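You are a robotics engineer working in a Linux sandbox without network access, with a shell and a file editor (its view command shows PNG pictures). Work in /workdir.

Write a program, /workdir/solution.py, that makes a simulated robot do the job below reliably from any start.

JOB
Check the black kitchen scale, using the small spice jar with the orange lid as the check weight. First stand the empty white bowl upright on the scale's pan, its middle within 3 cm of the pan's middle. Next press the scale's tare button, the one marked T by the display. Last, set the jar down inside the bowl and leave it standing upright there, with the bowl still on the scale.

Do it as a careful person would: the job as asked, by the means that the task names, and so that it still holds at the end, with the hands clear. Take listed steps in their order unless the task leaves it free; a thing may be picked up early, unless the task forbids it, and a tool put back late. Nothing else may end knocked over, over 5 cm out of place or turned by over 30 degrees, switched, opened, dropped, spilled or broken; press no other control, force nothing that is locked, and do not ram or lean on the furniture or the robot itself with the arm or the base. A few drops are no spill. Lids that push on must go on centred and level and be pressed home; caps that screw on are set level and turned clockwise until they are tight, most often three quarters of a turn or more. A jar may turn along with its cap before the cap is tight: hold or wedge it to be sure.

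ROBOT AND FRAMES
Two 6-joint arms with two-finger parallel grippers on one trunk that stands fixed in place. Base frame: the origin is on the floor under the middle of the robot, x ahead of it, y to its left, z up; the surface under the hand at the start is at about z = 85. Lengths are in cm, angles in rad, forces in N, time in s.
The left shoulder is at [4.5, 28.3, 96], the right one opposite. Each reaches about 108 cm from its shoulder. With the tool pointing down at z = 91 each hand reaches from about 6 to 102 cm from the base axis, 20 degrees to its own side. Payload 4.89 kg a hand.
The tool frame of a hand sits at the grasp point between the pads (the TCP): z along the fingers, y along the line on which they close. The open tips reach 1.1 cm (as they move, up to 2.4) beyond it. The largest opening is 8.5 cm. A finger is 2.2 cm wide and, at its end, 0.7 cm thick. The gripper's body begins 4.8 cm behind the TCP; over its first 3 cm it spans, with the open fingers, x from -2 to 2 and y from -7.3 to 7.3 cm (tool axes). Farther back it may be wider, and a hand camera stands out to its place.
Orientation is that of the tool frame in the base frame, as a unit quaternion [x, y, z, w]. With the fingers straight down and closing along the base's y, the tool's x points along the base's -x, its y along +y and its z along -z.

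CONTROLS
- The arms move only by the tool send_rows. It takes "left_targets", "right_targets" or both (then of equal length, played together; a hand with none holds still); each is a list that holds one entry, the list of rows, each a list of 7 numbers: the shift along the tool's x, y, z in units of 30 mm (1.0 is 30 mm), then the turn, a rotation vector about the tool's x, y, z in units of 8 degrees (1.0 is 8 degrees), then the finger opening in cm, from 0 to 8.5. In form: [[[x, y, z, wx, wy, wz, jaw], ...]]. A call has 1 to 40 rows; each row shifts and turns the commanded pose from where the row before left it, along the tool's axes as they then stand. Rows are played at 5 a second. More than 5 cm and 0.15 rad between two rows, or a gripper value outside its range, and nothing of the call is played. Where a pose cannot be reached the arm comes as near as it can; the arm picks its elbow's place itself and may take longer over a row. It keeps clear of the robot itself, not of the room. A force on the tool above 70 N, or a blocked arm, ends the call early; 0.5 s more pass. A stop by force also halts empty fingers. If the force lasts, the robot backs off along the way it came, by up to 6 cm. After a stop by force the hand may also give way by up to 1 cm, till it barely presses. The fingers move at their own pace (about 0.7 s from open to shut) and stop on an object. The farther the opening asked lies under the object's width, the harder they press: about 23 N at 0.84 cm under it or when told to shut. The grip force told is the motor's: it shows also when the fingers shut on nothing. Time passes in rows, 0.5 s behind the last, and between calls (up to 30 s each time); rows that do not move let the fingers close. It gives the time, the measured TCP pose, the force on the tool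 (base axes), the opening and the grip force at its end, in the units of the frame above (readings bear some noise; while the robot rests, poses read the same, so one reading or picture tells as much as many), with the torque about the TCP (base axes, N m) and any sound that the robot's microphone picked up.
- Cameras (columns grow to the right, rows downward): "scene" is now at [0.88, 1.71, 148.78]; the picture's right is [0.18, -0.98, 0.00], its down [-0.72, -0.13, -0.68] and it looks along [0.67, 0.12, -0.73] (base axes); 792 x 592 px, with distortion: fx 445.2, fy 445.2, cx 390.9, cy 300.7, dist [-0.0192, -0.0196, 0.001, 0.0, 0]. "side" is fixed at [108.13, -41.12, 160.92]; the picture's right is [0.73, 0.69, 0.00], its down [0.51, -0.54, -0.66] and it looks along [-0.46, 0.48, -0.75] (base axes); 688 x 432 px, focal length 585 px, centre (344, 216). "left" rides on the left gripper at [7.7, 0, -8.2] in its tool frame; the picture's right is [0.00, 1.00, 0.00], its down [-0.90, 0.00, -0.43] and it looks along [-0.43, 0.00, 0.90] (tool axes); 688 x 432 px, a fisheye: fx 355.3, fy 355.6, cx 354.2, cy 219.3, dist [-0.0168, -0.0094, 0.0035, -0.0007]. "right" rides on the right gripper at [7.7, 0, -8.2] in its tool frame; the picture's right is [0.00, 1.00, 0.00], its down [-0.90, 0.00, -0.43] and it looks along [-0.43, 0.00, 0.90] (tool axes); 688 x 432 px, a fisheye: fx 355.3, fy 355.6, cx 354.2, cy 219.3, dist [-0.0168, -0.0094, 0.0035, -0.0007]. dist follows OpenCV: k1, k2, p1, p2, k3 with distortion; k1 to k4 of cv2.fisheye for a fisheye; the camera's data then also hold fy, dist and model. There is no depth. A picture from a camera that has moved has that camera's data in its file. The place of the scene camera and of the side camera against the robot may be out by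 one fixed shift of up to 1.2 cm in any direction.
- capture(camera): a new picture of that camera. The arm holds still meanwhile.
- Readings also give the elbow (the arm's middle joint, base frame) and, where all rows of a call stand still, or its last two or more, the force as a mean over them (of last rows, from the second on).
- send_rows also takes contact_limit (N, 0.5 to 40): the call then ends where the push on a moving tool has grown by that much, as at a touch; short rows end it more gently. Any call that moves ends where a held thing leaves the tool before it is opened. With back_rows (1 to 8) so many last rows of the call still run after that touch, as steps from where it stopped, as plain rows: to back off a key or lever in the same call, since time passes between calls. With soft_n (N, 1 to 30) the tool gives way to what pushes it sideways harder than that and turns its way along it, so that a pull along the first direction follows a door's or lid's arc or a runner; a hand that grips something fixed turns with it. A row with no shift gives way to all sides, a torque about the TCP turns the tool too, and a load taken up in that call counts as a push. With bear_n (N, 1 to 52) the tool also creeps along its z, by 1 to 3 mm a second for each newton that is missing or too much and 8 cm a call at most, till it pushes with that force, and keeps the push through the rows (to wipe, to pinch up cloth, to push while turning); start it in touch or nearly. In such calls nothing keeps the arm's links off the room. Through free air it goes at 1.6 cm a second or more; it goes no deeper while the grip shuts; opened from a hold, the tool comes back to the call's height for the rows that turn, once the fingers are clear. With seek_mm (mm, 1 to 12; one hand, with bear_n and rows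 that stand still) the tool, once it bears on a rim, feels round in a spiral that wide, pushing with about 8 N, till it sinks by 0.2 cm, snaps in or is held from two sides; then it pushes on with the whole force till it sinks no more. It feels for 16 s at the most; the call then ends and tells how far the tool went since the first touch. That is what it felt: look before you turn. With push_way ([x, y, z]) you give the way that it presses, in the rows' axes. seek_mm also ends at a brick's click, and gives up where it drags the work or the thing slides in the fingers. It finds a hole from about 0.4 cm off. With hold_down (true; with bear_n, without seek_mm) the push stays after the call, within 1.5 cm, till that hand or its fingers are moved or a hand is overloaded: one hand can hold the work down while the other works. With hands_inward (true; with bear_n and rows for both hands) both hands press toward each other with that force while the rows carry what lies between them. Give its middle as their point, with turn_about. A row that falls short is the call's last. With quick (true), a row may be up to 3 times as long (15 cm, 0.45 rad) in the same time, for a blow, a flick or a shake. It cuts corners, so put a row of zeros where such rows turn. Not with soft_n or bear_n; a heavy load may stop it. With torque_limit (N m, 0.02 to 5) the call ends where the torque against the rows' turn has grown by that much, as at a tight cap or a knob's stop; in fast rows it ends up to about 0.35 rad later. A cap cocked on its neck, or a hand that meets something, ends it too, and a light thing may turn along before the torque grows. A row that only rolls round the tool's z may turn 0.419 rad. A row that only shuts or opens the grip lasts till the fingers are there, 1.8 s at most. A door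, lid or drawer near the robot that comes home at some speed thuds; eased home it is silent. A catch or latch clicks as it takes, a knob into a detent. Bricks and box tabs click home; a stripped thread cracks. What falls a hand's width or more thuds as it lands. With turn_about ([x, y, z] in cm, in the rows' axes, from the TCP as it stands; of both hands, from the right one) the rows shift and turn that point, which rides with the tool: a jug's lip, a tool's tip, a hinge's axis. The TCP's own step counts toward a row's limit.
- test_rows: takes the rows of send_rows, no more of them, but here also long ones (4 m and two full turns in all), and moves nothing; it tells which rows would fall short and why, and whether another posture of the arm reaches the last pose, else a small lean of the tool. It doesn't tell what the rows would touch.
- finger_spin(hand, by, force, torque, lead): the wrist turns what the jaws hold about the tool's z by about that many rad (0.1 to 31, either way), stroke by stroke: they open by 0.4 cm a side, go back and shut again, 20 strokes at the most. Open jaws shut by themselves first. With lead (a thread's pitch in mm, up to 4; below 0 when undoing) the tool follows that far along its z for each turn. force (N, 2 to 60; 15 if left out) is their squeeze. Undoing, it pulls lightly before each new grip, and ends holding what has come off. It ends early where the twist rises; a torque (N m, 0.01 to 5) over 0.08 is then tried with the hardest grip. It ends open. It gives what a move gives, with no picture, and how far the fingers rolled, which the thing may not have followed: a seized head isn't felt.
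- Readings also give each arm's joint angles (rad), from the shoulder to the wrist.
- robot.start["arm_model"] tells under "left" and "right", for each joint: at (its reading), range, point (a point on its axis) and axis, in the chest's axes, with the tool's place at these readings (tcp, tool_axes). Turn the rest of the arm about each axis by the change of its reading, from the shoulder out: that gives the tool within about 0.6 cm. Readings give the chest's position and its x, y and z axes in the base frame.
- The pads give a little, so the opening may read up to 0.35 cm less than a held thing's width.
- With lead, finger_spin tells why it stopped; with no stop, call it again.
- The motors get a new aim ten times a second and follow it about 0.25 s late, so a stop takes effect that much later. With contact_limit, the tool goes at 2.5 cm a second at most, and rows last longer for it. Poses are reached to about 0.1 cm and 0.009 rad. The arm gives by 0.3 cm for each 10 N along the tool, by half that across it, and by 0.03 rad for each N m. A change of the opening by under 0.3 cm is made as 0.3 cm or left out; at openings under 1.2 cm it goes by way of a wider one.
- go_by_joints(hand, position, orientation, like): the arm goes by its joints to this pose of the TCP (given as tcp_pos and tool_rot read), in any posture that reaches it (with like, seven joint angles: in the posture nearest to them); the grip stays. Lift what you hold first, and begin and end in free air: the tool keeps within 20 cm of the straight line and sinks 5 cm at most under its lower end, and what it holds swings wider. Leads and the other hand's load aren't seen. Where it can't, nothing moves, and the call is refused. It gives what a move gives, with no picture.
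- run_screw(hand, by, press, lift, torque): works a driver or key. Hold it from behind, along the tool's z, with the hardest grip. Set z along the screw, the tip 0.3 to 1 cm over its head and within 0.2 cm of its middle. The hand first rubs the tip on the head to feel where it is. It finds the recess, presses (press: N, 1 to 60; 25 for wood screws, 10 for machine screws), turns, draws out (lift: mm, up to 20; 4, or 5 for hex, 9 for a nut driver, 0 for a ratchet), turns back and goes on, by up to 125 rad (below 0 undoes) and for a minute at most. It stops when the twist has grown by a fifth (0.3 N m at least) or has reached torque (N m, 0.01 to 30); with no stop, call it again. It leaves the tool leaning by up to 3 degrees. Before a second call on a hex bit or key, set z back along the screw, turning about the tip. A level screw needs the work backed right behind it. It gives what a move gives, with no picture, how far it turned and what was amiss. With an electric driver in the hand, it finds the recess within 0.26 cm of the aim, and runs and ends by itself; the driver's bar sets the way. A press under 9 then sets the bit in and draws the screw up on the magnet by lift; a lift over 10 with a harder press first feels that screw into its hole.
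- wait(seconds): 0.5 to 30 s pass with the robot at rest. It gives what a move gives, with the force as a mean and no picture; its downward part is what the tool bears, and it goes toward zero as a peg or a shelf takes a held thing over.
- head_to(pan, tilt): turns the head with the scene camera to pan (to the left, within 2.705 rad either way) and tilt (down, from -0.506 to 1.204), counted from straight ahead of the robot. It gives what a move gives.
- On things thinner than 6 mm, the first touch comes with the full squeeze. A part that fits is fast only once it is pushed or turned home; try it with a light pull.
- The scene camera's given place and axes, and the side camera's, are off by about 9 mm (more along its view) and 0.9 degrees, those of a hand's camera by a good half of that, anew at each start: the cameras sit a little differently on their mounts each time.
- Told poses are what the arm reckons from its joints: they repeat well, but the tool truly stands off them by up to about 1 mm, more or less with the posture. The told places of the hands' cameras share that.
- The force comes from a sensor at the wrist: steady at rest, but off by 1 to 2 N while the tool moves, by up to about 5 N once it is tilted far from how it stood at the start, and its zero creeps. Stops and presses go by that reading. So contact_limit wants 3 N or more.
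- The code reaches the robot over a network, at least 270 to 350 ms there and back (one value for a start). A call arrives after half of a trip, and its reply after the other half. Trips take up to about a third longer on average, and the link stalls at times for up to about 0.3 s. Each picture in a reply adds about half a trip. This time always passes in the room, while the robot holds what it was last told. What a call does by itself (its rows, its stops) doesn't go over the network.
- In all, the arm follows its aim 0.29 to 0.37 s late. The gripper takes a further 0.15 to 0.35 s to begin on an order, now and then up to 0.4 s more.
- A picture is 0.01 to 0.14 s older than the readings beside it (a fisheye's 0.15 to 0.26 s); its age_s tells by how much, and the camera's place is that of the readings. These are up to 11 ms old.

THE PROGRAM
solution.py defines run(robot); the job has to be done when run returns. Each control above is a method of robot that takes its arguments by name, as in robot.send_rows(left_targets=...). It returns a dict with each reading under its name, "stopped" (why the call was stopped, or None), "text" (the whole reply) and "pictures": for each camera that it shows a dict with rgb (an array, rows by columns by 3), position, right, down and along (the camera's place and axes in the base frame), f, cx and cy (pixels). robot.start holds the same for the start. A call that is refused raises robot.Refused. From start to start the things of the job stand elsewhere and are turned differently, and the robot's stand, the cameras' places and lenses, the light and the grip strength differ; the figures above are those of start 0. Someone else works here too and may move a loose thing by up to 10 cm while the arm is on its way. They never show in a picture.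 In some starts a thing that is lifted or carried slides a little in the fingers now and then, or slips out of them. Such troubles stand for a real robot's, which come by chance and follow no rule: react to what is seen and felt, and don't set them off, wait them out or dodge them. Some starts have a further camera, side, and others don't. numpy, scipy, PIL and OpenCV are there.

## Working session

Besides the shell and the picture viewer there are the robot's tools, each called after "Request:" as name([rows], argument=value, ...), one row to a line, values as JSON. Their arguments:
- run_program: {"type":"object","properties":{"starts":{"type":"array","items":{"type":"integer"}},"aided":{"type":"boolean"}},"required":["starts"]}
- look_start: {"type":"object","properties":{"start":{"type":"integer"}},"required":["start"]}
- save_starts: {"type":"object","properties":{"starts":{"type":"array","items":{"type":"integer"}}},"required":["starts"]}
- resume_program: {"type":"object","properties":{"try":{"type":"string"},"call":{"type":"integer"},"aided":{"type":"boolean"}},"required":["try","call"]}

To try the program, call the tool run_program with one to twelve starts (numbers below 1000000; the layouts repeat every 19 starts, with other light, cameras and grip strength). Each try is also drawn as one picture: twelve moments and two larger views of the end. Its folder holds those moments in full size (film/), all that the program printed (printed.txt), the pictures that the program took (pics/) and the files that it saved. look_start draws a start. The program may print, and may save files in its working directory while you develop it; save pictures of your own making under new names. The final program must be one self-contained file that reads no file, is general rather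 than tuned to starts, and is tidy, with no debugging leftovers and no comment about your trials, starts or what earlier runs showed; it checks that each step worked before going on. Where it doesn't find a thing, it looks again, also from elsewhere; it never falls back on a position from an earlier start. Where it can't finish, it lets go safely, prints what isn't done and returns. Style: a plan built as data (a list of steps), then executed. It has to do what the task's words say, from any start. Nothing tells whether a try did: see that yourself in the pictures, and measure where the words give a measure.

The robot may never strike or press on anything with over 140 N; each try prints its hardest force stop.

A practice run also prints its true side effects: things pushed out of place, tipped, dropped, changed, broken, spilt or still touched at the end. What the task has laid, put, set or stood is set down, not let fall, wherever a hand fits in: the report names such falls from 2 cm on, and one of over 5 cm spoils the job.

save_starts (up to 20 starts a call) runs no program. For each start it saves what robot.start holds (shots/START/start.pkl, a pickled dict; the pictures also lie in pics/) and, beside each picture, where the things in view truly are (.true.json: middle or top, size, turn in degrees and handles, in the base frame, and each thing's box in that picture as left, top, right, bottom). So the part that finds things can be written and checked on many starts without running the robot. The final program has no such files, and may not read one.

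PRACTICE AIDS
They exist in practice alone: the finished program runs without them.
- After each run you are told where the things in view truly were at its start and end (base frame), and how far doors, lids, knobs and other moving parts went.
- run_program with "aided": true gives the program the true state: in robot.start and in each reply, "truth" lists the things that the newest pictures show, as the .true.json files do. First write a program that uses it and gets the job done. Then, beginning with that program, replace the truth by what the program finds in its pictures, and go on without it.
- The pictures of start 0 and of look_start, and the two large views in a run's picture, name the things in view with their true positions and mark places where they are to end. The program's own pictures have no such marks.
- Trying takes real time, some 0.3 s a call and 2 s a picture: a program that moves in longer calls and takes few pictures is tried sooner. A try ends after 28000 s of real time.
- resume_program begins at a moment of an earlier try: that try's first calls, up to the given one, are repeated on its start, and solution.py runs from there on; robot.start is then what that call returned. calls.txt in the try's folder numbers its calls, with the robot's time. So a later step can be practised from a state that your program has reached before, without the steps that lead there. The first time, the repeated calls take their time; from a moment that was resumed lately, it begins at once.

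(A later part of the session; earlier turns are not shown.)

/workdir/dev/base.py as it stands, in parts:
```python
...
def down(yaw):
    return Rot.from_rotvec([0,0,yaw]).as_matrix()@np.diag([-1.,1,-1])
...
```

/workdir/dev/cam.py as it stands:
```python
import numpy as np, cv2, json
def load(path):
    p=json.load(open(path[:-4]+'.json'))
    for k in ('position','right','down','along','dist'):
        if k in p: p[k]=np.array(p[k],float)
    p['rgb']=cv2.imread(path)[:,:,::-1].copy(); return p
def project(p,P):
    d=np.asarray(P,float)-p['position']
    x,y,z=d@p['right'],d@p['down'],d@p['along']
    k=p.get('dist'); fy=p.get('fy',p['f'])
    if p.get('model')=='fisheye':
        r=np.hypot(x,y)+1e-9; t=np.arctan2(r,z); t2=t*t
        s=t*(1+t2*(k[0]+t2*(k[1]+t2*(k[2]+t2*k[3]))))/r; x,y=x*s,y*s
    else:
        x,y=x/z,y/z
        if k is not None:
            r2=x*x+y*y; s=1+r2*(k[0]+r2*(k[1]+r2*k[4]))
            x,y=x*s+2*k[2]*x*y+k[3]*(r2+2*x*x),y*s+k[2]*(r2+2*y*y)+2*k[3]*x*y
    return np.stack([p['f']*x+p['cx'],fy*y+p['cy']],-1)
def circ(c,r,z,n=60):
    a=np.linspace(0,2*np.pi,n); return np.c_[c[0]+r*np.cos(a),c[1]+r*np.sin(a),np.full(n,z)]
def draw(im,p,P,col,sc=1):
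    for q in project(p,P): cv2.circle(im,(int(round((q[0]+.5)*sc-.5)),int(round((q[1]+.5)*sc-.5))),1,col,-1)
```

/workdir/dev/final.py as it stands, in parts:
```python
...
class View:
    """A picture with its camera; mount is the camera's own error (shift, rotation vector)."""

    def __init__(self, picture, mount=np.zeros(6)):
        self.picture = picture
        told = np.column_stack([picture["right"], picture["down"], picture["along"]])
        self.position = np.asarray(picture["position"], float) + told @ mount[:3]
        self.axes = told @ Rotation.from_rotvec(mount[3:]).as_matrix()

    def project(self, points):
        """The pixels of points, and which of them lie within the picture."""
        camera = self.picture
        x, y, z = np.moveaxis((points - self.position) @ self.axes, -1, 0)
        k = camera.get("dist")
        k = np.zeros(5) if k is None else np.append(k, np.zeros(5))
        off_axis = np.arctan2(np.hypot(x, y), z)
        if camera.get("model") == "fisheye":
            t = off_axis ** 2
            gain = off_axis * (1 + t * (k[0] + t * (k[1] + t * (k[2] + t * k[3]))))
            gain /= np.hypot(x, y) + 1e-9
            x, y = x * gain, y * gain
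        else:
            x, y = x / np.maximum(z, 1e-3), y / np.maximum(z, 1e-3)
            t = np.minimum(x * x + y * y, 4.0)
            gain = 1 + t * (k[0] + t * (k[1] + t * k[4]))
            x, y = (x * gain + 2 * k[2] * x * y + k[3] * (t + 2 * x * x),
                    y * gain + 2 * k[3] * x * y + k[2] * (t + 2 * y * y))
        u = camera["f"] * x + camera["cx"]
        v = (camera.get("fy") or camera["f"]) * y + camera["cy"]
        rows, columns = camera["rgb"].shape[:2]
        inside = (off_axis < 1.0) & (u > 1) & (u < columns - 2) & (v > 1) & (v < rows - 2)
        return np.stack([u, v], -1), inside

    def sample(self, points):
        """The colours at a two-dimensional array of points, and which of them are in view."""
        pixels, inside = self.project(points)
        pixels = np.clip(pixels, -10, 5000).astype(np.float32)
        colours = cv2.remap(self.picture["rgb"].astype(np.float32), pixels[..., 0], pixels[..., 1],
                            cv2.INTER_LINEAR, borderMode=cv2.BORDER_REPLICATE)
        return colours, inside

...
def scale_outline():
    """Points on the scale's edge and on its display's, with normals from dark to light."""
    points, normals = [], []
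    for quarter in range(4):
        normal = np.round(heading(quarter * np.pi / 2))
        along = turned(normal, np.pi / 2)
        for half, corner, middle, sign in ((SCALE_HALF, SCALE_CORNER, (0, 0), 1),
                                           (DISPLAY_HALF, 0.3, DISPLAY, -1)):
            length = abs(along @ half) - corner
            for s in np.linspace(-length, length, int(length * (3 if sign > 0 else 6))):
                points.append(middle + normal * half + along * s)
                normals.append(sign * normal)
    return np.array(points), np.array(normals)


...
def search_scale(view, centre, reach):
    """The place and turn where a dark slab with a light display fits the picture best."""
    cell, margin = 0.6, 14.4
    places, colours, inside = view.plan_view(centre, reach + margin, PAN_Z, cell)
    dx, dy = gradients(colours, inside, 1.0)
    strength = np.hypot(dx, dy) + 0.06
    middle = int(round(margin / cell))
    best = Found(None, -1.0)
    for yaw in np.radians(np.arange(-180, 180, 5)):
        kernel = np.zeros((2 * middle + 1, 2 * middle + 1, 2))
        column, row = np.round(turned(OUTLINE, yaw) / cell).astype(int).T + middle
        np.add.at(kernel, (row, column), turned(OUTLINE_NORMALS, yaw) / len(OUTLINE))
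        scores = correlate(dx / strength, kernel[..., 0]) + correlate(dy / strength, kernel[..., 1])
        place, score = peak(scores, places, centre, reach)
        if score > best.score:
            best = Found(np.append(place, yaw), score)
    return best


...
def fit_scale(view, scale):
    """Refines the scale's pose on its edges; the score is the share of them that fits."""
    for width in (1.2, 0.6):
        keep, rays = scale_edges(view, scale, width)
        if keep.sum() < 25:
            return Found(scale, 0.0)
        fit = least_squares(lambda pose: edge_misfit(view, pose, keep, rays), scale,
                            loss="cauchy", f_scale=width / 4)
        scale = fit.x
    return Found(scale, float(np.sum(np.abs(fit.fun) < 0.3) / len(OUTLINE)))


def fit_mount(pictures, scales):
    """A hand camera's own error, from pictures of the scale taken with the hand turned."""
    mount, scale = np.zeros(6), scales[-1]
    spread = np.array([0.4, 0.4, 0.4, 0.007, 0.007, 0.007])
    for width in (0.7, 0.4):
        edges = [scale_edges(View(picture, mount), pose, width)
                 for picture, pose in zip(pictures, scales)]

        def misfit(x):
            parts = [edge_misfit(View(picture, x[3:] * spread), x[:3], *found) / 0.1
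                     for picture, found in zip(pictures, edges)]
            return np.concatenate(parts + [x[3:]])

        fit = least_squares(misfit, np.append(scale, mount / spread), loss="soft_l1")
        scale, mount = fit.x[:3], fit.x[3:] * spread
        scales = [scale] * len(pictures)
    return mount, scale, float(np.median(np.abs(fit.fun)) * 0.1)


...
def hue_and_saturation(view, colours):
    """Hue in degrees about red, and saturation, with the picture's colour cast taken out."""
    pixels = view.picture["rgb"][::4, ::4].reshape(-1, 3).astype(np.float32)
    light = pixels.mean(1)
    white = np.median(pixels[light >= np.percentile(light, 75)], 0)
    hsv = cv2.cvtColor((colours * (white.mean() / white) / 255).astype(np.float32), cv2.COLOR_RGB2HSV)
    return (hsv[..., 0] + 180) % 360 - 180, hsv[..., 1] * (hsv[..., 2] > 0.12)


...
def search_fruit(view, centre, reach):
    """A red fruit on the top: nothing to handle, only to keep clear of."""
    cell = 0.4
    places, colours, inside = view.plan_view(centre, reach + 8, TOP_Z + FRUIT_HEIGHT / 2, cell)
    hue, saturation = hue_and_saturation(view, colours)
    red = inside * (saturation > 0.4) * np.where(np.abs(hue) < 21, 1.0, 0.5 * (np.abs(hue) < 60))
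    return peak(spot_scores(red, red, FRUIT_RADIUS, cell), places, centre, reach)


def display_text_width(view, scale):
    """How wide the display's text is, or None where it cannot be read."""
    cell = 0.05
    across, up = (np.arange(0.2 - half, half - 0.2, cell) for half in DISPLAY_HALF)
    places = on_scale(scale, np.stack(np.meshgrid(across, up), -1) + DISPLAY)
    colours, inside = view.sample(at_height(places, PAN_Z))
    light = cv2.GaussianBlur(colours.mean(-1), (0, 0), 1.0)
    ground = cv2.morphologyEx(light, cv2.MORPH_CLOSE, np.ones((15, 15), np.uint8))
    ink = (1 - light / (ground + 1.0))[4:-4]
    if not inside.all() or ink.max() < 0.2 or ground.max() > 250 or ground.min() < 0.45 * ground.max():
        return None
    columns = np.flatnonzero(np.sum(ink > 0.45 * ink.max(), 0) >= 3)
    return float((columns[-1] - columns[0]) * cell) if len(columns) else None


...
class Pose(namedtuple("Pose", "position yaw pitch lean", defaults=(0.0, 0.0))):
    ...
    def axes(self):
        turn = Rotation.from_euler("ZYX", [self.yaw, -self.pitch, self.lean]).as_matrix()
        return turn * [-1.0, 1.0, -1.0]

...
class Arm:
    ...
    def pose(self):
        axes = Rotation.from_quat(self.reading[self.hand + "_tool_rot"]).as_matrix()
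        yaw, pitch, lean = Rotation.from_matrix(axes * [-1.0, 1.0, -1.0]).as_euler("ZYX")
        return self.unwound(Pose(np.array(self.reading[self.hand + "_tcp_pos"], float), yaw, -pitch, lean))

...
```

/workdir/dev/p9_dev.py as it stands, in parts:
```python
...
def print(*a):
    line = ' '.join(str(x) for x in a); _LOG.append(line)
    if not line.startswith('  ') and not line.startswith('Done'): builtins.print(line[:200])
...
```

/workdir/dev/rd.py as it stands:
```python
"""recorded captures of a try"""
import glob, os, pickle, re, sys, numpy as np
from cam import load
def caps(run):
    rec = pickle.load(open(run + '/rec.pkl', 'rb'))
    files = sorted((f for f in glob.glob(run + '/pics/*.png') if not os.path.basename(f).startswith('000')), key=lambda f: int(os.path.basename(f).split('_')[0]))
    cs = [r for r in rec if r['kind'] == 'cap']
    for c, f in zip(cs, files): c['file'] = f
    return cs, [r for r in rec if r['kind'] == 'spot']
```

View /tmp/a.png

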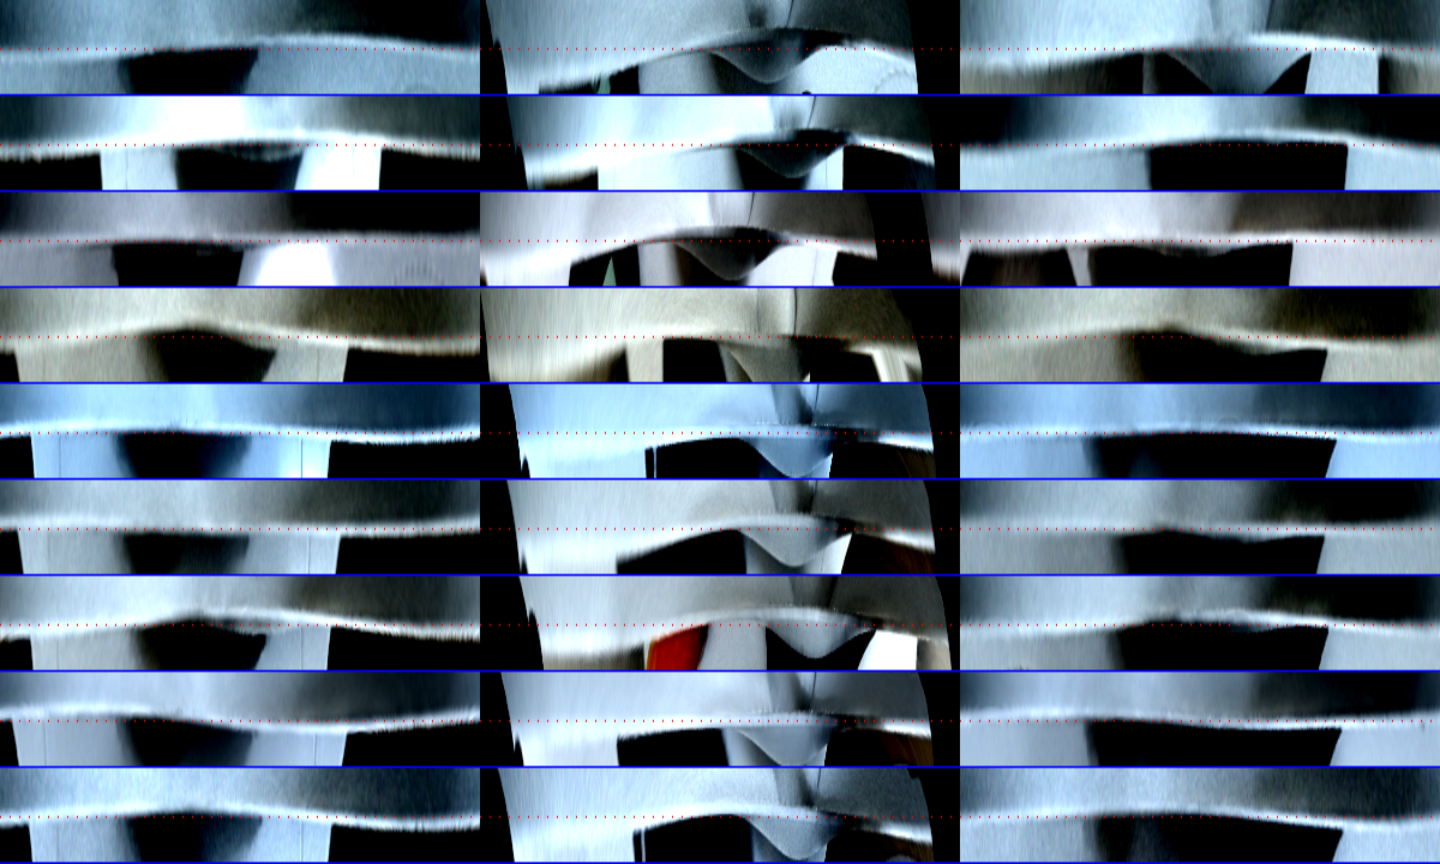

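```bash
cd /workdir/dev && mkdir -p v1 && cp p*.py final.py v1/ && cat > p0_head.py <<'E'
"""Check the kitchen scale: bowl onto the pan, press tare, spice jar into the bowl.

Lengths are in cm, angles in rad, forces in N; places are in the robot's base frame.
"""
from collections import Counter, namedtuple
from functools import cached_property

import cv2
import numpy as np
from scipy.optimize import least_squares
from scipy.spatial.distance import cdist
from scipy.spatial.transform import Rotation

# ---------------------------------------------------------------- the things

TOP_Z = 85.0
UP = np.array([0.0, 0.0, 1.0])

# The scale, in its own frame: x along the display, y from the display towards the back.
SCALE_HALF, SCALE_CORNER = (8.5, 11.0), 1.9
PAN, BUTTON, DISPLAY, DISPLAY_HALF = (0.0, 1.8), (5.5, -8.6), (0.0, -8.6), (3.05, 1.24)
PAN_Z = TOP_Z + 1.8
BUTTON_Z = PAN_Z + 0.3

# Round things. mark is the height of the part that is looked for: the bowl's lip, the jar's lid.
# profile runs over the surface as (radius, height).
Shape = namedtuple("Shape", "name radius height mark profile")
BOWL = Shape("bowl", 7.4, 6.8, 6.7, [(0, 0.8), (3.5, 0.8), (3.5, 0), (4.7, 1.7), (6.1, 3.6), (7.3, 6.7)])
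JAR = Shape("jar", 2.15, 10.3, 9.4, [(0, 0), (2.15, 0), (2.15, 10.3), (0, 10.3)])
FRUIT = Shape("fruit", 3.9, 6.8, 3.4, [(2.0, 0), (3.9, 2.5), (3.9, 5.0), (2.3, 6.8), (0, 6.8)])
LIP_RADIUS, BOWL_FLOOR, BOWL_WALL_LEAN = 7.25, 0.8, 0.32
LID_PROFILE = [(1.95, -0.9), (1.95, 0.65), (1.75, 0.9)]

Found = namedtuple("Found", "pose score")
NOTHING = Found(None, 0.0)


def unit(vectors):
    return vectors / np.linalg.norm(vectors, axis=-1, keepdims=True)


def heading(angle):
    return np.stack([np.cos(angle), np.sin(angle)], -1)


def around(count):
    return np.linspace(-np.pi, np.pi, count, endpoint=False)


def bearing(vector):
    return float(np.arctan2(vector[1], vector[0]))


def wrap(angle):
    return (angle + np.pi) % (2 * np.pi) - np.pi


def spin(axis, angle):
    cross = np.array([[0, -axis[2], axis[1]], [axis[2], 0, -axis[0]], [-axis[1], axis[0], 0]])
    return np.eye(3) + np.sin(angle) * cross + (1 - np.cos(angle)) * cross @ cross


def tipping(axis):
    """The shortest turn that takes the vertical to an axis."""
    return spin(at_height(heading(bearing(axis) + np.pi / 2), 0.0), np.arccos(np.clip(axis[2], -1, 1)))


def turned(points, angle):
    c, s = np.cos(angle), np.sin(angle)
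    return np.asarray(points, float) @ np.array([[c, s], [-s, c]])


def at_height(points, z):
    points = np.asarray(points, float)[..., :2]
    return np.concatenate([points, np.broadcast_to(z, points.shape[:-1])[..., None]], -1)


def distance(a, b):
    """The distance between two places, seen from above."""
    return float(np.hypot(a[0] - b[0], a[1] - b[1]))


def revolved(profile):
    return np.vstack([at_height(radius * heading(around(36)), height) for radius, height in profile])


def on_scale(scale, points):
    """Points of the scale's frame in the base frame; scale is (x, y, yaw)."""
    return turned(points, scale[2]) + scale[:2]


def off_scale(scale, places):
    """How far places lie outside the scale's edge; below zero on it."""
    return np.max(np.abs(turned(places[..., :2] - scale[:2], -scale[2])) - SCALE_HALF, -1)


class Body:
    """A round thing: its shape, the middle of its underside and the direction of its axis."""

    def __init__(self, shape, foot, axis=UP):
        self.shape, self.foot, self.axis = shape, foot, axis
        self.mark = foot + shape.mark * axis
        self.middle = foot + shape.height / 2 * axis
        self.tilt = float(np.arccos(np.clip(axis[2], -1, 1)))

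    @classmethod
    def marked(cls, shape, mark, axis=UP):
        return cls(shape, mark - shape.mark * axis, axis)

    def shifted(self, by):
        return Body(self.shape, self.foot + by, self.axis)

    def moved(self, turn, about, to):
        """The body turned about a point, and then shifted so that this point comes to another."""
        return Body(self.shape, to + turn @ (self.foot - about), turn @ self.axis)

    @cached_property
    def frame(self):
        return tipping(self.axis)

    @cached_property
    def surface(self):
        corners = np.array(self.shape.profile, float)
        profile = [np.linspace(a, b, int(np.linalg.norm(b - a)) + 2) for a, b in zip(corners, corners[1:])]
        return self.foot + revolved(np.vstack(profile)) @ self.frame.T

E
cat > p1_vision.py <<'E'

# ---------------------------------------------------------------- seeing

class View:
    """A picture with its camera; mount is the camera's own error (shift, rotation vector)."""

    def __init__(self, picture, mount=np.zeros(6)):
        self.picture = picture
        told = np.column_stack([picture["right"], picture["down"], picture["along"]])
        self.position = np.asarray(picture["position"], float) + told @ mount[:3]
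        self.axes = told @ Rotation.from_rotvec(mount[3:]).as_matrix()
        self.focus = np.array([picture["f"], picture.get("fy") or picture["f"]])
        self.centre = np.array([picture["cx"], picture["cy"]])
        self.size = np.array(picture["rgb"].shape[1::-1])
        self.fisheye = picture.get("model") == "fisheye"
        self.distortion = np.zeros(5) if picture.get("dist") is None else np.array(picture["dist"], float)

    @cached_property
    def colours(self):
        return self.picture["rgb"].astype(np.float32)

    def project(self, points):
        """The pixels of points, and which of them lie within the picture."""
        x, y, z = np.moveaxis((points - self.position) @ self.axes, -1, 0)
        off_axis, k = np.arctan2(np.hypot(x, y), z), self.distortion
        if self.fisheye:
            t = off_axis ** 2
            gain = off_axis * (1 + t * (k[0] + t * (k[1] + t * (k[2] + t * k[3])))) / (np.hypot(x, y) + 1e-9)
            x, y = x * gain, y * gain
        else:
            x, y = x / np.maximum(z, 1e-3), y / np.maximum(z, 1e-3)
            t = np.minimum(x * x + y * y, 4.0)
            gain = 1 + t * (k[0] + t * (k[1] + t * k[4]))
            x, y = (x * gain + 2 * k[2] * x * y + k[3] * (t + 2 * x * x),
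                    y * gain + 2 * k[3] * x * y + k[2] * (t + 2 * y * y))
        pixels = np.stack([x, y], -1) * self.focus + self.centre
        return pixels, (off_axis < 1.0) & self.within(pixels)

    def within(self, pixels):
        return np.all((pixels > 1.5) & (pixels < self.size - 2.5), -1)

    def rays(self, pixels):
        """The lines of sight through pixels."""
        undistort = cv2.fisheye.undistortPoints if self.fisheye else cv2.undistortPoints
        flat = undistort(((pixels - self.centre) / self.focus)[:, None], np.eye(3), self.distortion)
        return unit(at_height(flat[:, 0], 1.0)) @ self.axes.T

    def cut(self, rays, point, normal=UP):
        """Where lines of sight meet the plane through a point."""
        return self.position + rays * ((point - self.position) @ normal / (rays @ normal))[..., None]

    def sample(self, points):
        """The colours at a two-dimensional array of points, and which of them are in view."""
        pixels, inside = self.project(points)
        u, v = np.moveaxis(np.clip(pixels, -10, 5000).astype(np.float32), -1, 0)
        return cv2.remap(self.colours, u, v, cv2.INTER_LINEAR, borderMode=cv2.BORDER_REPLICATE), inside

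    def plan_view(self, centre, reach, cell, frame=np.eye(3)):
        """A plane seen square on: its places, their colours and which of them are in view."""
        places = centre + square(reach, cell) @ frame[:, :2].T
        return (places, *self.sample(places))

    def hue_and_saturation(self, colours):
        """Hue in degrees about red, and saturation, with the picture's colour cast taken out."""
        pixels = self.colours[::4, ::4].reshape(-1, 3)
        light = pixels.mean(1)
        white = np.median(pixels[light >= np.percentile(light, 75)], 0) + 1.0
        hsv = cv2.cvtColor(colours * (white.mean() / white / 255), cv2.COLOR_RGB2HSV)
        return (hsv[..., 0] + 180) % 360 - 180, hsv[..., 1] * (hsv[..., 2] > 0.08)

    @cached_property
    def orange_patches(self):
        """Orange patches, cut out at several strengths of colour."""
        hue, saturation = self.hue_and_saturation(cv2.GaussianBlur(self.colours, (0, 0), 0.8))
        patches = []
        for least in (0.7, 0.55, 0.4, 0.27, 0.16):
            mask = ((hue > 21) & (hue < 46) & (saturation > least)).astype(np.uint8)
            mask = cv2.morphologyEx(mask, cv2.MORPH_OPEN, np.ones((3, 3), np.uint8))
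            outlines = cv2.findContours(mask, cv2.RETR_EXTERNAL, cv2.CHAIN_APPROX_SIMPLE)[-2]
            patches += [Patch(self, outline) for outline in outlines if cv2.contourArea(outline) > 60]
        return patches


def square(reach, cell):
    steps = np.arange(-int(reach / cell), int(reach / cell) + 1) * cell
    return np.stack(np.meshgrid(steps, steps), -1)


def gradients(colours, inside, blur):
    light = cv2.GaussianBlur(np.log(colours.mean(-1) + 12.0), (0, 0), blur)
    inside = cv2.erode(inside.astype(np.uint8), np.ones((3, 3), np.uint8))
    return [cv2.Sobel(light, cv2.CV_32F, *way, scale=1 / 8) * inside for way in ((1, 0), (0, 1))]


def correlate(image, kernel):
    return cv2.filter2D(image.astype(np.float32), -1, kernel.astype(np.float32), borderType=cv2.BORDER_CONSTANT)


def peak(scores, places, centre, reach):
    scores = np.where(np.linalg.norm(places - centre, axis=-1) <= reach, scores, -1.0)
    best = np.unravel_index(np.argmax(scores), scores.shape)
    return Found(places[best], float(scores[best]))


def best_of(finds):
    return max(finds, key=lambda found: found.score, default=NOTHING)


def softened(misfits):
    """Misfits, in units of their noise, with the weight of the large ones cut down."""
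    return np.sign(misfits) * np.sqrt(np.log1p(misfits ** 2))


def trace(view, points, normals, up, width, ridge=False):
    """Along each normal: the place of the steepest brightening or of the clearest bright ridge,
    how marked it is, and whether the whole line is in view."""
    spacing = 0.04
    spare = 8 if ridge else 1
    steps = np.arange(-int(width / spacing) - spare, int(width / spacing) + spare + 1) * spacing
    lines = points[:, None] + normals[:, None] * steps[:, None]
    samples = [view.sample(lines + np.cross(up, normals)[:, None] * s) for s in (-0.15, 0.0, 0.15)]
    light = cv2.GaussianBlur(np.mean([colours.mean(-1) for colours, _ in samples], 0), (0, 1), 1.5)
    light /= light.mean(1, keepdims=True) + 12.0
    before, here, after = light[:, :-2 * spare], light[:, spare:-spare], light[:, 2 * spare:]
    response = here - (before + after) / 2 if ridge else (after - before) / (2 * spacing)
    best, each = np.argmax(response, 1), np.arange(len(points))
    in_view = samples[1][1].all(1)
    usable = in_view & (best > 0) & (best < response.shape[1] - 1)
    return lines[each, best + spare], np.where(usable, response[each, best], 0.0), in_view


def adjusted(body, misfit, slack):
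    """Shifts and tilts a body until it fits; slack is how far it may be off in height and in tilt."""
    spread = np.array([10.0, 10.0, slack[0], slack[1], slack[1]])

    def changed(x):
        x = x * spread
        return Body.marked(body.shape, body.mark + x[:3], unit(body.frame @ [x[3], x[4], 1.0]))

    fit = least_squares(lambda x: np.append(0.6 * softened(misfit(changed(x))), x), np.zeros(5),
                        x_scale="jac", ftol=1e-3, max_nfev=25)
    return changed(fit.x)


AS_GUESSED, ROUGHLY, FREELY = (0.15, 0.015), (1.0, 0.12), (3.0, 0.6)


# The scale

def scale_outline():
    """Points on the scale's edge and on its display's, with normals from dark to light."""
    points, normals = [], []
    for normal in np.round(heading(around(4))):
        along = turned(normal, np.pi / 2)
        for half, corner, middle, sign in ((SCALE_HALF, SCALE_CORNER, (0, 0), 1), (DISPLAY_HALF, 0.3, DISPLAY, -1)):
            length = abs(along @ half) - corner
            for s in np.linspace(-length, length, int(length * (3 if sign > 0 else 6))):
                points.append(middle + normal * half + along * s)
                normals.append(sign * normal)
    return np.array(points), np.array(normals)


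OUTLINE, OUTLINE_NORMALS = scale_outline()
ON_DISPLAY = np.all(np.abs(OUTLINE - DISPLAY) < np.add(DISPLAY_HALF, 0.1), axis=1)


def search_scale(view, centre, reach):
    """The place and turn where a dark slab with a light display fits the picture best."""
    cell, half = 0.6, 24
    centre = at_height(centre, PAN_Z)
    places, colours, inside = view.plan_view(centre, reach + half * cell, cell)
    dx, dy = gradients(colours, inside, 1.0)
    strength = np.hypot(dx, dy) + 0.06
    finds = []
    for yaw in around(72):
        kernel = np.zeros((2 * half + 1, 2 * half + 1, 2))
        column, row = np.round(turned(OUTLINE, yaw) / cell).astype(int).T + half
        np.add.at(kernel, (row, column), turned(OUTLINE_NORMALS, yaw) / len(OUTLINE))
        scores = correlate(dx / strength, kernel[..., 0]) + correlate(dy / strength, kernel[..., 1])
        place, score = peak(scores, places, centre, reach)
        finds.append(Found(np.append(place[:2], yaw), score))
    return best_of(finds)


def scale_edges(view, scale, width):
    """The outline points that show as clear edges, and the camera's own rays to these edges."""
    points = at_height(on_scale(scale, OUTLINE), PAN_Z)
    normals = at_height(turned(OUTLINE_NORMALS, scale[2]), 0.0)
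    edges, rise, _ = trace(view, points, normals, UP, width)
    side_shows = np.sum((view.position - points) * normals, 1) > 1.5
    keep = (rise > 0.8) & (ON_DISPLAY | ~side_shows)
    return keep, (edges[keep] - view.position) @ view.axes


def edge_misfit(view, scale, keep, rays):
    off = view.cut(rays @ view.axes.T, PAN_Z * UP)[:, :2] - on_scale(scale, OUTLINE[keep])
    return np.sum(off * turned(OUTLINE_NORMALS[keep], scale[2]), 1)


def fit_scale(view, scale):
    """Refines the scale's pose on its edges; the score is the share of them that fits."""
    for width in (1.2, 0.6):
        keep, rays = scale_edges(view, scale, width)
        if keep.sum() < 25:
            return Found(scale, 0.0)
        fit = least_squares(lambda pose: edge_misfit(view, pose, keep, rays), scale, loss="cauchy", f_scale=width / 4)
        scale = fit.x
    return Found(scale, float(np.sum(np.abs(fit.fun) < 0.3) / len(OUTLINE)))


def spot_scale(view, centre, reach):
    rough = search_scale(view, centre, reach)
    fine = fit_scale(view, rough.pose)
    return Found(fine.pose, (rough.score + fine.score) / 2)


def fit_mount(pictures, scales):
    """A hand camera's own error, from pictures of the scale taken with the hand turned.
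    Gives it with the scale's pose and the middling misfit of the edges."""
    spread = np.array([0.45, 0.45, 0.6, 0.007, 0.007, 0.007])
    x = np.append(scales[-1], np.zeros(6))
    for width in (0.7, 0.4):
        edges = [scale_edges(View(picture, x[3:] * spread), pose, width) for picture, pose in zip(pictures, scales)]

        def misfit(x):
            return np.concatenate([edge_misfit(View(picture, x[3:] * spread), x[:3], *found)
                                   for picture, found in zip(pictures, edges)])

        for noise in (1.0, 0.3, 0.1):
            x = least_squares(lambda x: np.append(softened(misfit(x) / noise), x[3:]), x, ftol=1e-4).x
        scales = [x[:3]] * len(pictures)
    return x[3:] * spread, x[:3], float(np.median(np.abs(misfit(x))))


def display_text_width(view, scale):
    """How wide the display's text is, or None where it cannot be read."""
    cell = 0.05
    across, up = (np.arange(0.2 - half, half - 0.2, cell) for half in DISPLAY_HALF)
    places = on_scale(scale, np.stack(np.meshgrid(across, up), -1) + DISPLAY)
    colours, inside = view.sample(at_height(places, PAN_Z))
    light = cv2.GaussianBlur(colours.mean(-1), (0, 0), 1.0)
    ground = cv2.morphologyEx(light, cv2.MORPH_CLOSE, np.ones((15, 15), np.uint8))
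    ink = (1 - light / (ground + 1.0))[4:-4]
    if not inside.all() or ink.max() < 0.2 or ground.max() > 250 or ground.min() < 0.45 * ground.max():
        return None
    columns = np.flatnonzero(np.sum(ink > 0.45 * ink.max(), 0) >= 3)
    return float((columns[-1] - columns[0]) * cell) if len(columns) else None


# The bowl

def search_bowl(view, guess, reach):
    """The place, in the plane of a guessed lip, where the picture's lines best follow a ring."""
    cell = 0.3 if reach > 15 else 0.2
    places, colours, inside = view.plan_view(guess.mark, reach + LIP_RADIUS + 1, cell, guess.frame)
    dx, dy = gradients(colours, inside, 0.7)
    xx, yy, xy = (cv2.GaussianBlur(v, (0, 0), 0.7) for v in (dx * dx, dy * dy, dx * dy))
    strength = xx + yy + 0.012 ** 2
    offsets = square(LIP_RADIUS + 1, cell)
    ring = np.exp(-0.5 * ((np.linalg.norm(offsets, axis=-1) - LIP_RADIUS) / (0.7 * cell)) ** 2)
    ring /= ring.sum()
    twice = 2 * np.arctan2(offsets[..., 1], offsets[..., 0])
    scores = correlate((xx - yy) / strength, ring * np.cos(twice)) + correlate(2 * xy / strength, ring * np.sin(twice))
    place, score = peak(scores, places, guess.mark, reach)
    return Found(Body.marked(BOWL, place, guess.axis), score)


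def fit_bowl(views, bowl, slack):
    """Refines a bowl's pose on its bright lip; the score is the share that fits in the worst view."""
    for width in (0.9, 0.6, 0.4):
        outward = heading(around(90)) @ bowl.frame[:, :2].T
        traces = [trace(view, bowl.mark + LIP_RADIUS * outward, outward, bowl.axis, width, ridge=True) for view in views]
        rays = [lip[strength > 0.012] - view.position for view, (lip, strength, _) in zip(views, traces)]

        def misfits(body):
            return [np.linalg.norm(view.cut(seen, body.mark, body.axis) - body.mark, axis=1) - LIP_RADIUS
                    for view, seen in zip(views, rays)]

        bowl = adjusted(bowl, lambda body: np.concatenate(misfits(body)) / (width / 3), slack)
    return Found(bowl, min(float(np.sum(np.abs(off) < 0.17) / max(in_view.sum(), 55))
                           for off, (_, _, in_view) in zip(misfits(bowl), traces)))


def spot_bowl(view, guesses, reach, slack):
    rough = sorted((search_bowl(view, guess, reach) for guess in guesses), key=lambda found: -found.score)
    fine = [fit_bowl([view], found.pose, slack).pose for found in rough[:3]]
    return best_of(search_bowl(view, bowl, 0.5)._replace(pose=bowl) for bowl in fine)


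# The jar

class Patch:
    """A patch in a picture, told by how far it extends in each direction across the line of sight."""
    DIRECTIONS = heading(around(32))

    def __init__(self, view, outline):
        hull = cv2.convexHull(outline)
        pixels = hull[:, 0].astype(float)
        rays = view.rays(pixels)
        self.view, self.fullness = view, cv2.contourArea(outline) / cv2.contourArea(hull)
        self.sight = view.rays((pixels.min(0) + pixels.max(0))[None] / 2)[0]
        self.frame = tipping(self.sight)
        extents = self.extents(rays)
        self.whole = view.within(pixels[extents.argmax(0)])
        self.extent = extents.max(0) + 0.5 / view.focus[0]

    def extents(self, rays):
        local = rays @ self.frame
        return local[:, :2] / np.maximum(local[:, 2:], 1e-3) @ self.DIRECTIONS.T

    def misfit(self, jar):
        """By how much the patch is larger than this jar's lid would look, in units of the noise."""
        rays = jar.mark + LID_SURFACE @ jar.frame.T - self.view.position
        noise = 0.07 / np.linalg.norm(jar.mark - self.view.position) + 0.4 / self.view.focus[0]
        return (self.extent - self.extents(rays).max(0))[self.whole] / noise

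    def score(self, jar):
        return self.fullness * float(np.sum(np.exp(-(self.misfit(jar) / 2) ** 2)) / max(self.whole.sum(), 12))


LID_SURFACE = revolved(LID_PROFILE)


def lid_patches(view, jar, reach):
    """The patches that might be the lid of a jar shifted sideways by up to reach, each with that jar."""
    pairs = []
    for patch in view.orange_patches:
        if patch.sight[2] < -0.1 and patch.whole.sum() >= 8:
            shift = view.cut(patch.sight, jar.mark) - jar.mark
            width = np.mean(patch.extent) * np.linalg.norm(jar.mark + shift - view.position)
            if np.linalg.norm(shift) <= reach and 1.0 < width < 3.2:
                pairs.append((patch, jar.shifted(shift)))
    return pairs


def fit_jar(views, jar, slack):
    """Refines a jar's pose on the outlines of its lid; the score is that of the worst view."""
    for _ in range(2):
        choices = [lid_patches(view, jar, 5.0) for view in views]
        if not all(choices):
            return NOTHING
        patches = [max(pairs, key=lambda pair: pair[0].score(pair[1]))[0] for pairs in choices]
        for softness in (8.0, 1.0):
            jar = adjusted(jar, lambda body: np.concatenate([p.misfit(body) for p in patches]) / softness, slack)
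    return Found(jar, min(patch.score(jar) for patch in patches))


def spot_jar(view, guesses, reach, slack):
    pairs = [pair for guess in guesses for pair in lid_patches(view, guess, reach)]
    pairs.sort(key=lambda pair: np.mean(np.abs(pair[0].misfit(pair[1]))) / pair[0].fullness)
    fits = [(patch, adjusted(jar, patch.misfit, slack)) for patch, jar in pairs[:8]]
    return best_of(Found(jar, patch.score(jar)) for patch, jar in fits)


# The fruit

def spot_fruit(view, centre, reach):
    """A red fruit on the top: nothing to handle, only to keep clear of."""
    cell, centre = 0.4, at_height(centre, TOP_Z + FRUIT.mark)
    places, colours, inside = view.plan_view(centre, reach + 8, cell)
    hue, saturation = view.hue_and_saturation(colours)
    red = inside * (saturation > 0.4) * np.where(np.abs(hue) < 21, 1.0, 0.5 * (np.abs(hue) < 60))
    out = np.linalg.norm(square(2 * FRUIT.radius, cell), axis=-1) / FRUIT.radius
    spot, surround = out < 0.95, (out > 1.45) & (out < 2.0)
    place, score = peak(correlate(red, spot / spot.sum() - surround / surround.sum()), places, centre, reach)
    return Found(Body.marked(FRUIT, place), score)

E
cat p0_head.py p1_vision.py > vis.py
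cat > t5.py <<'E'
from rd import *
import vis as F, time
np.set_printoptions(precision=2,suppress=True,linewidth=200)
for s in (1,2,4,5,6,7,8,9,10,11):
    cs, sp = caps(f'../runs/005_start{s}')
    sc=[x for x in sp if x['name']=='scale' and x['cap'] is not None and x['reach']<20]
    mounts={}
    for hand in ('left','right'):
        xs=[x for x in sc if cs[x['cap']]['cam']==hand][:3]
        if len(xs)<3: continue
        pics=[load(cs[x['cap']]['file']) for x in xs]
        t=time.time()
        m,scale,mis=F.fit_mount(pics,[F.spot_scale(F.View(p),x['centre'],14).pose for p,x in zip(pics,xs)])
        mounts[hand]=m; tr=cs[0]['truth']['kitchen scale']
        print(s,hand,m[:3],m[3:]*100,scale[:2]-tr['centre'][:2],round(np.degrees(scale[2])-tr['yaw'],1),round(mis,3),'t%.1f'%(time.time()-t))
    pickle.dump(mounts,open(f'/tmp/mount{s}.pkl','wb'))
    for name in ('bowl','jar'):
        out=[]
        for x in [x for x in sp if x['name']==name and x['cap'] is not None and x['reach']<20][:5]:
            c=cs[x['cap']]; v=F.View(load(c['file']),mounts[c['cam']])
            tr=c['truth']['cereal bowl' if name=='bowl' else 'spice jar']
            shape=F.BOWL if name=='bowl' else F.JAR
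            g=F.Body(shape,F.at_height(x['centre'],tr['foot_top_z'][0]))
            t=time.time(); f=(F.spot_bowl if name=='bowl' else F.spot_jar)(v,[g],13,F.AS_GUESSED)
            out.append('none' if f.pose is None else '%.2f/%.2f'%(f.score,F.distance(f.pose.mark,tr['centre'])))
        print('   ',name,out,'t%.2f'%(time.time()-t))
E
python3 t5.py
```

```text
1 left [ 0.37 -0.09 -0.03] [-0.98 -0.51 -0.14] [-0.08 -0.15] -0.0 0.033 t0.4
1 right [ 0.32 -0.31 -1.04] [0.56 0.34 0.34] [0.09 0.08] -0.1 0.032 t0.4
    bowl ['0.93/0.06', '0.87/0.11', '0.93/0.06', '0.75/0.10', '0.76/0.11'] t0.02
    jar ['0.96/0.14', '0.95/0.13', '0.94/0.13', '0.95/0.11'] t0.03
2 left [ 0.38 -0.1  -0.21] [-0.26  0.07  0.01] [0.11 0.05] 0.1 0.033 t0.4
    bowl ['0.91/0.04', '0.73/0.12', '0.74/0.11', '0.67/0.08', '0.93/0.05'] t0.02
    jar ['0.96/0.15', '0.85/0.03', '0.89/0.09', '0.93/0.14'] t0.03
4 left [ 0.07 -0.28  0.  ] [-0.52  0.48  0.16] [-0.03  0.02] -0.5 0.023 t0.4
    bowl ['0.93/0.17', '0.76/0.15', '0.75/0.11', '0.71/0.07', '0.96/0.23'] t0.02
    jar ['0.94/0.11', '0.95/0.13', '0.95/0.14', '0.94/0.11'] t0.04
5 right [-0.53 -0.55  0.7 ] [-0.26 -1.21  1.03] [ 0.09 -0.11] 0.0 0.029 t0.4
    bowl ['0.92/0.24', '0.74/0.24', '0.66/0.23', '0.69/0.20', '0.93/0.35'] t0.02
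    jar ['0.96/0.11', '0.91/0.09', '0.91/0.08', '0.98/0.06', '0.96/0.13'] t0.03
6 right [0.15 0.47 0.57] [-0.04  0.72  0.04] [-0.01 -0.08] 0.3 0.004 t0.4
    bowl ['0.92/0.17', '0.84/1.98', '0.92/0.18', '0.74/0.36', '0.71/0.37'] t0.02
    jar ['0.97/0.03', '0.94/0.03', '0.95/0.10', '0.96/0.10'] t0.03
7 right [0.34 0.37 0.22] [ 0.57  1.03 -0.46] [0.14 0.66] 0.6 0.062 t0.4
    bowl ['0.92/0.78', '0.73/0.54', '0.73/0.61', '0.50/1.80', '0.93/0.53'] t0.02
    jar ['0.95/0.22', '0.88/0.23', '0.77/0.21', '0.41/0.21'] t0.06
8 right [0.23 0.24 0.29] [ 0.13 -0.14  0.28] [-0.   -0.05] -0.9 0.036 t0.4
    bowl ['0.91/0.21', '0.70/0.29', '0.87/0.47', '0.92/0.22', '0.74/0.31'] t0.02
    jar ['0.96/0.08', '0.97/0.05', '0.94/0.07', '0.94/0.07'] t0.03
9 right [ 0.45 -0.06 -0.39] [-0.37  0.48  0.27] [ 0.15 -0.  ] -0.4 0.005 t0.4
    bowl ['0.93/0.13', '0.77/0.27', '0.75/0.29', '0.66/0.28', '0.95/0.16'] t0.02
    jar ['0.96/0.23', '0.96/0.30', '0.95/0.30', '0.96/0.26'] t0.04
10 right [ 0.24 -0.07 -0.27] [-0.77  0.7   0.81] [-0.07 -0.22] 0.1 0.005 t0.4
    bowl ['0.92/0.36', '0.75/0.45', '0.72/0.41', '0.66/0.38', '0.94/0.28'] t0.02
    jar ['0.94/0.17', '0.86/0.16', '0.86/0.11', '0.92/0.06', 'none'] t0.01
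11 right [0.16 0.13 0.29] [-0.11  0.58 -0.03] [ 0.12 -0.13] -0.2 0.007 t0.4
    bowl ['0.92/0.21', '0.75/0.42', '0.76/0.24', '0.92/0.17', '0.74/0.42'] t0.02
    jar ['0.95/0.23', '0.97/0.08', '0.95/0.09', '0.96/0.02'] t0.03
```

```bash
cd /workdir/dev && cat > t6.py <<'E'
from rd import *
import vis as F, cv2
cs, sp = caps('../runs/005_start7')
xs=[x for x in sp if x['name']=='scale' and x['cap'] is not None and x['reach']<20][:3]
ims=[]
for x in xs:
    p=load(cs[x['cap']]['file']); v=F.View(p); f=F.spot_scale(v,x['centre'],14)
    keep,rays=F.scale_edges(v,f.pose,0.7)
    px,_=v.project(v.position+rays@v.axes.T)
    im=cv2.resize(p['rgb'],None,fx=1.5,fy=1.5)
    for u in px*1.5: cv2.circle(im,(int(u[0]),int(u[1])),1,(255,0,0),-1)
    for u in v.project(F.at_height(F.on_scale(f.pose,F.OUTLINE),F.PAN_Z))[0]*1.5: cv2.circle(im,(int(u[0]),int(u[1])),0,(0,255,0),-1)
    ims.append(im[:600,230:830]); print(f)
cv2.imwrite('/tmp/a.png',np.hstack(ims)[...,::-1])
E
python3 t6.py
```

```text
Found(pose=array([72.73316836,  3.44392024, -0.80262638]), score=0.7071993551147517)
Found(pose=array([71.14772684,  3.83637708, -0.78429588]), score=0.6811243055471734)
Found(pose=array([71.69158656,  3.46750204, -0.78104498]), score=0.7779257021733184)
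```

View /tmp/a.png

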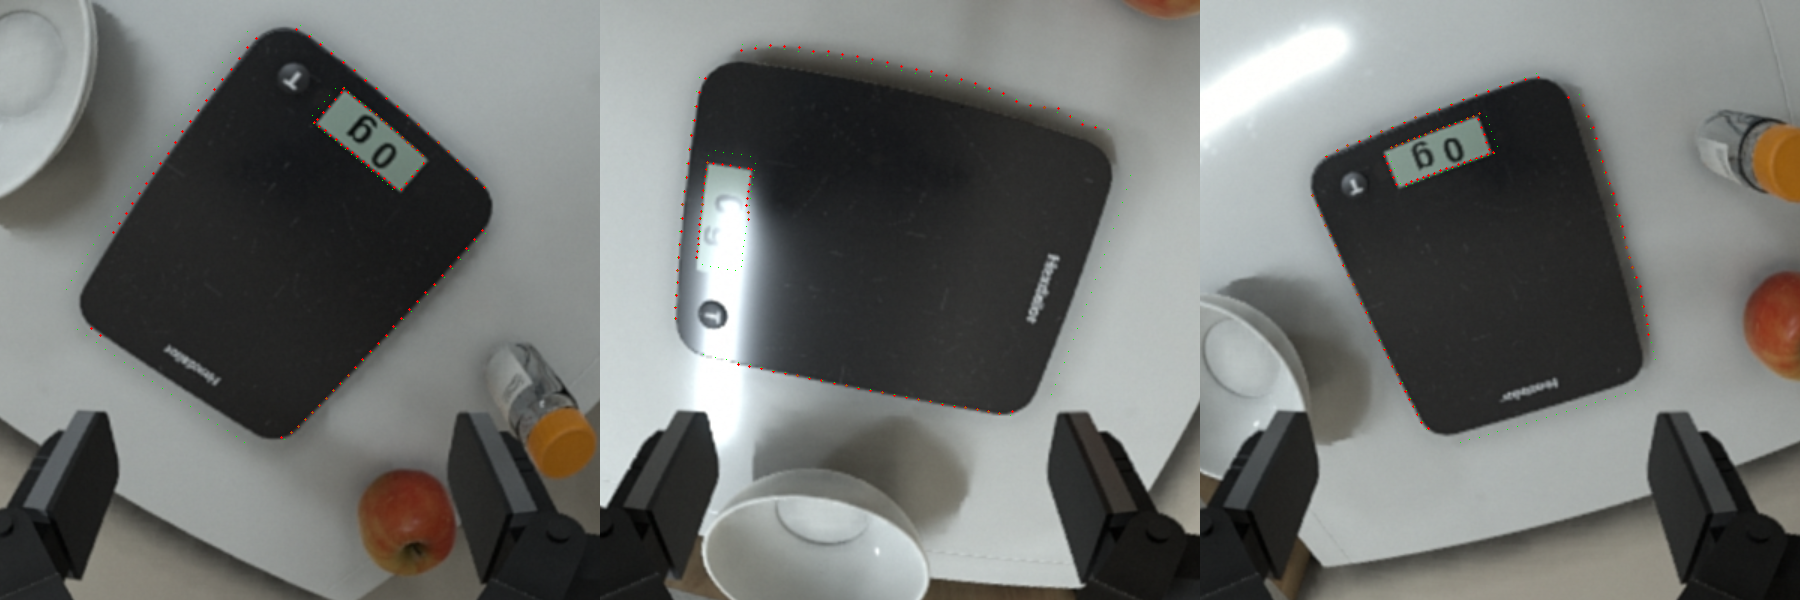

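```bash
cd /workdir/dev && python3 - <<'E'
s=open('p1_vision.py').read()
old=s[s.index("    light /= light.mean(1, keepdims=True) + 12.0"):s.index("def adjusted")]
new='''    before, here, after = light[:, :-2 * spare], light[:, spare:-spare], light[:, 2 * spare:]
    response = here - (before + after) / 2 if ridge else (after - before) / (2 * spacing)
    response /= cv2.GaussianBlur(here, (0, 1), 6.0) + 12.0
    best, each = np.argmax(response[:, 1:-1], 1) + 1, np.arange(len(points))
    left, top, right = (response[each, best + step] for step in (-1, 0, 1))
    between = np.clip((right - left) / (2 * np.maximum(2 * top - left - right, 1e-6)), -0.5, 0.5)
    in_view = samples[1][1].all(1)
    strength = np.where(in_view & (top >= np.maximum(left, right)), top, 0.0)
    return lines[each, best + spare] + normals * (between * spacing)[:, None], strength, in_view


'''
s=s.replace(old,new).replace("for width in (1.2, 0.6):","for width in (1.5, 1.2, 0.6):").replace("for width in (0.7, 0.4):","for width in (1.0, 0.5):")
open('p1_vision.py','w').write(s)
E
cat p0_head.py p1_vision.py > vis.py; python3 t5.py
```

```text
1 left [ 0.36 -0.07 -0.07] [-0.95 -0.45 -0.18] [-0.08 -0.15] -0.0 0.023 t0.4
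1 right [ 0.33 -0.31 -1.06] [0.46 0.33 0.43] [0.1 0.1] -0.2 0.028 t0.4
    bowl ['0.93/0.08', '0.87/0.11', '0.93/0.08', '0.75/0.10', '0.76/0.12'] t0.02
    jar ['0.97/0.14', '0.95/0.14', '0.93/0.15', '0.94/0.13'] t0.04
2 left [ 0.39 -0.1  -0.26] [-0.31  0.07 -0.01] [0.11 0.05] 0.1 0.029 t0.4
    bowl ['0.91/0.03', '0.73/0.12', '0.74/0.11', '0.67/0.08', '0.94/0.02'] t0.02
    jar ['0.96/0.15', '0.84/0.14', '0.87/0.09', '0.92/0.15'] t0.04
4 left [ 0.08 -0.3  -0.05] [-0.62  0.45  0.21] [-0.04  0.02] -0.5 0.03 t0.4
    bowl ['0.93/0.19', '0.75/0.16', '0.75/0.12', '0.71/0.09', '0.95/0.27'] t0.02
    jar ['0.93/0.12', '0.95/0.13', '0.94/0.13', '0.93/0.13'] t0.03
5 right [-0.5  -0.6   0.65] [-0.49 -1.3   1.08] [ 0.09 -0.12] -0.0 0.03 t0.4
    bowl ['0.92/0.24', '0.73/0.25', '0.66/0.25', '0.64/2.22', '0.93/0.37'] t0.02
    jar ['0.96/0.10', '0.91/0.10', '0.90/0.10', '0.97/0.04', '0.96/0.13'] t0.02
6 right [0.11 0.46 0.53] [-0.1   0.8   0.14] [-0.01 -0.09] 0.2 0.02 t0.4
    bowl ['0.92/0.18', '0.84/2.03', '0.92/0.19', '0.74/0.42', '0.71/0.44'] t0.02
    jar ['0.96/0.03', '0.94/0.10', '0.94/0.08', '0.96/0.08'] t0.04
7 right [ 0.48  0.17 -1.36] [-0.59  0.67  0.2 ] [0.11 0.03] -0.1 0.021 t0.4
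    bowl ['0.93/0.12', '0.74/0.27', '0.74/0.25', '0.66/0.24', '0.94/0.09'] t0.02
    jar ['0.96/0.11', '0.95/0.21', '0.96/0.22', '0.97/0.27'] t0.03
8 right [0.27 0.25 0.23] [ 0.07 -0.28  0.41] [-0.01 -0.05] -1.0 0.028 t0.4
    bowl ['0.91/0.21', '0.70/0.31', '0.87/0.49', '0.92/0.25', '0.74/0.32'] t0.02
    jar ['0.95/0.08', '0.97/0.08', '0.93/0.12', '0.93/0.05'] t0.03
9 right [ 0.48 -0.09 -0.43] [-0.5   0.41  0.18] [ 0.15 -0.  ] -0.4 0.02 t0.4
    bowl ['0.93/0.12', '0.77/0.25', '0.75/0.27', '0.67/0.23', '0.95/0.16'] t0.02
    jar ['0.96/0.21', '0.96/0.27', '0.95/0.26', '0.96/0.21'] t0.04
10 right [ 0.23 -0.1  -0.31] [-0.87  0.71  0.86] [-0.07 -0.22] 0.1 0.019 t0.4
    bowl ['0.92/0.37', '0.74/0.49', '0.72/0.45', '0.66/0.41', '0.94/0.30'] t0.02
    jar ['0.94/0.17', '0.85/0.16', '0.84/0.11', '0.91/0.07', 'none'] t0.01
11 right [0.15 0.13 0.24] [-0.17  0.62  0.06] [ 0.12 -0.13] -0.2 0.022 t0.4
    bowl ['0.92/0.21', '0.75/0.45', '0.76/0.17', '0.92/0.16', '0.74/0.45'] t0.02
    jar ['0.95/0.24', '0.96/0.08', '0.95/0.09', '0.95/0.02'] t0.03
```

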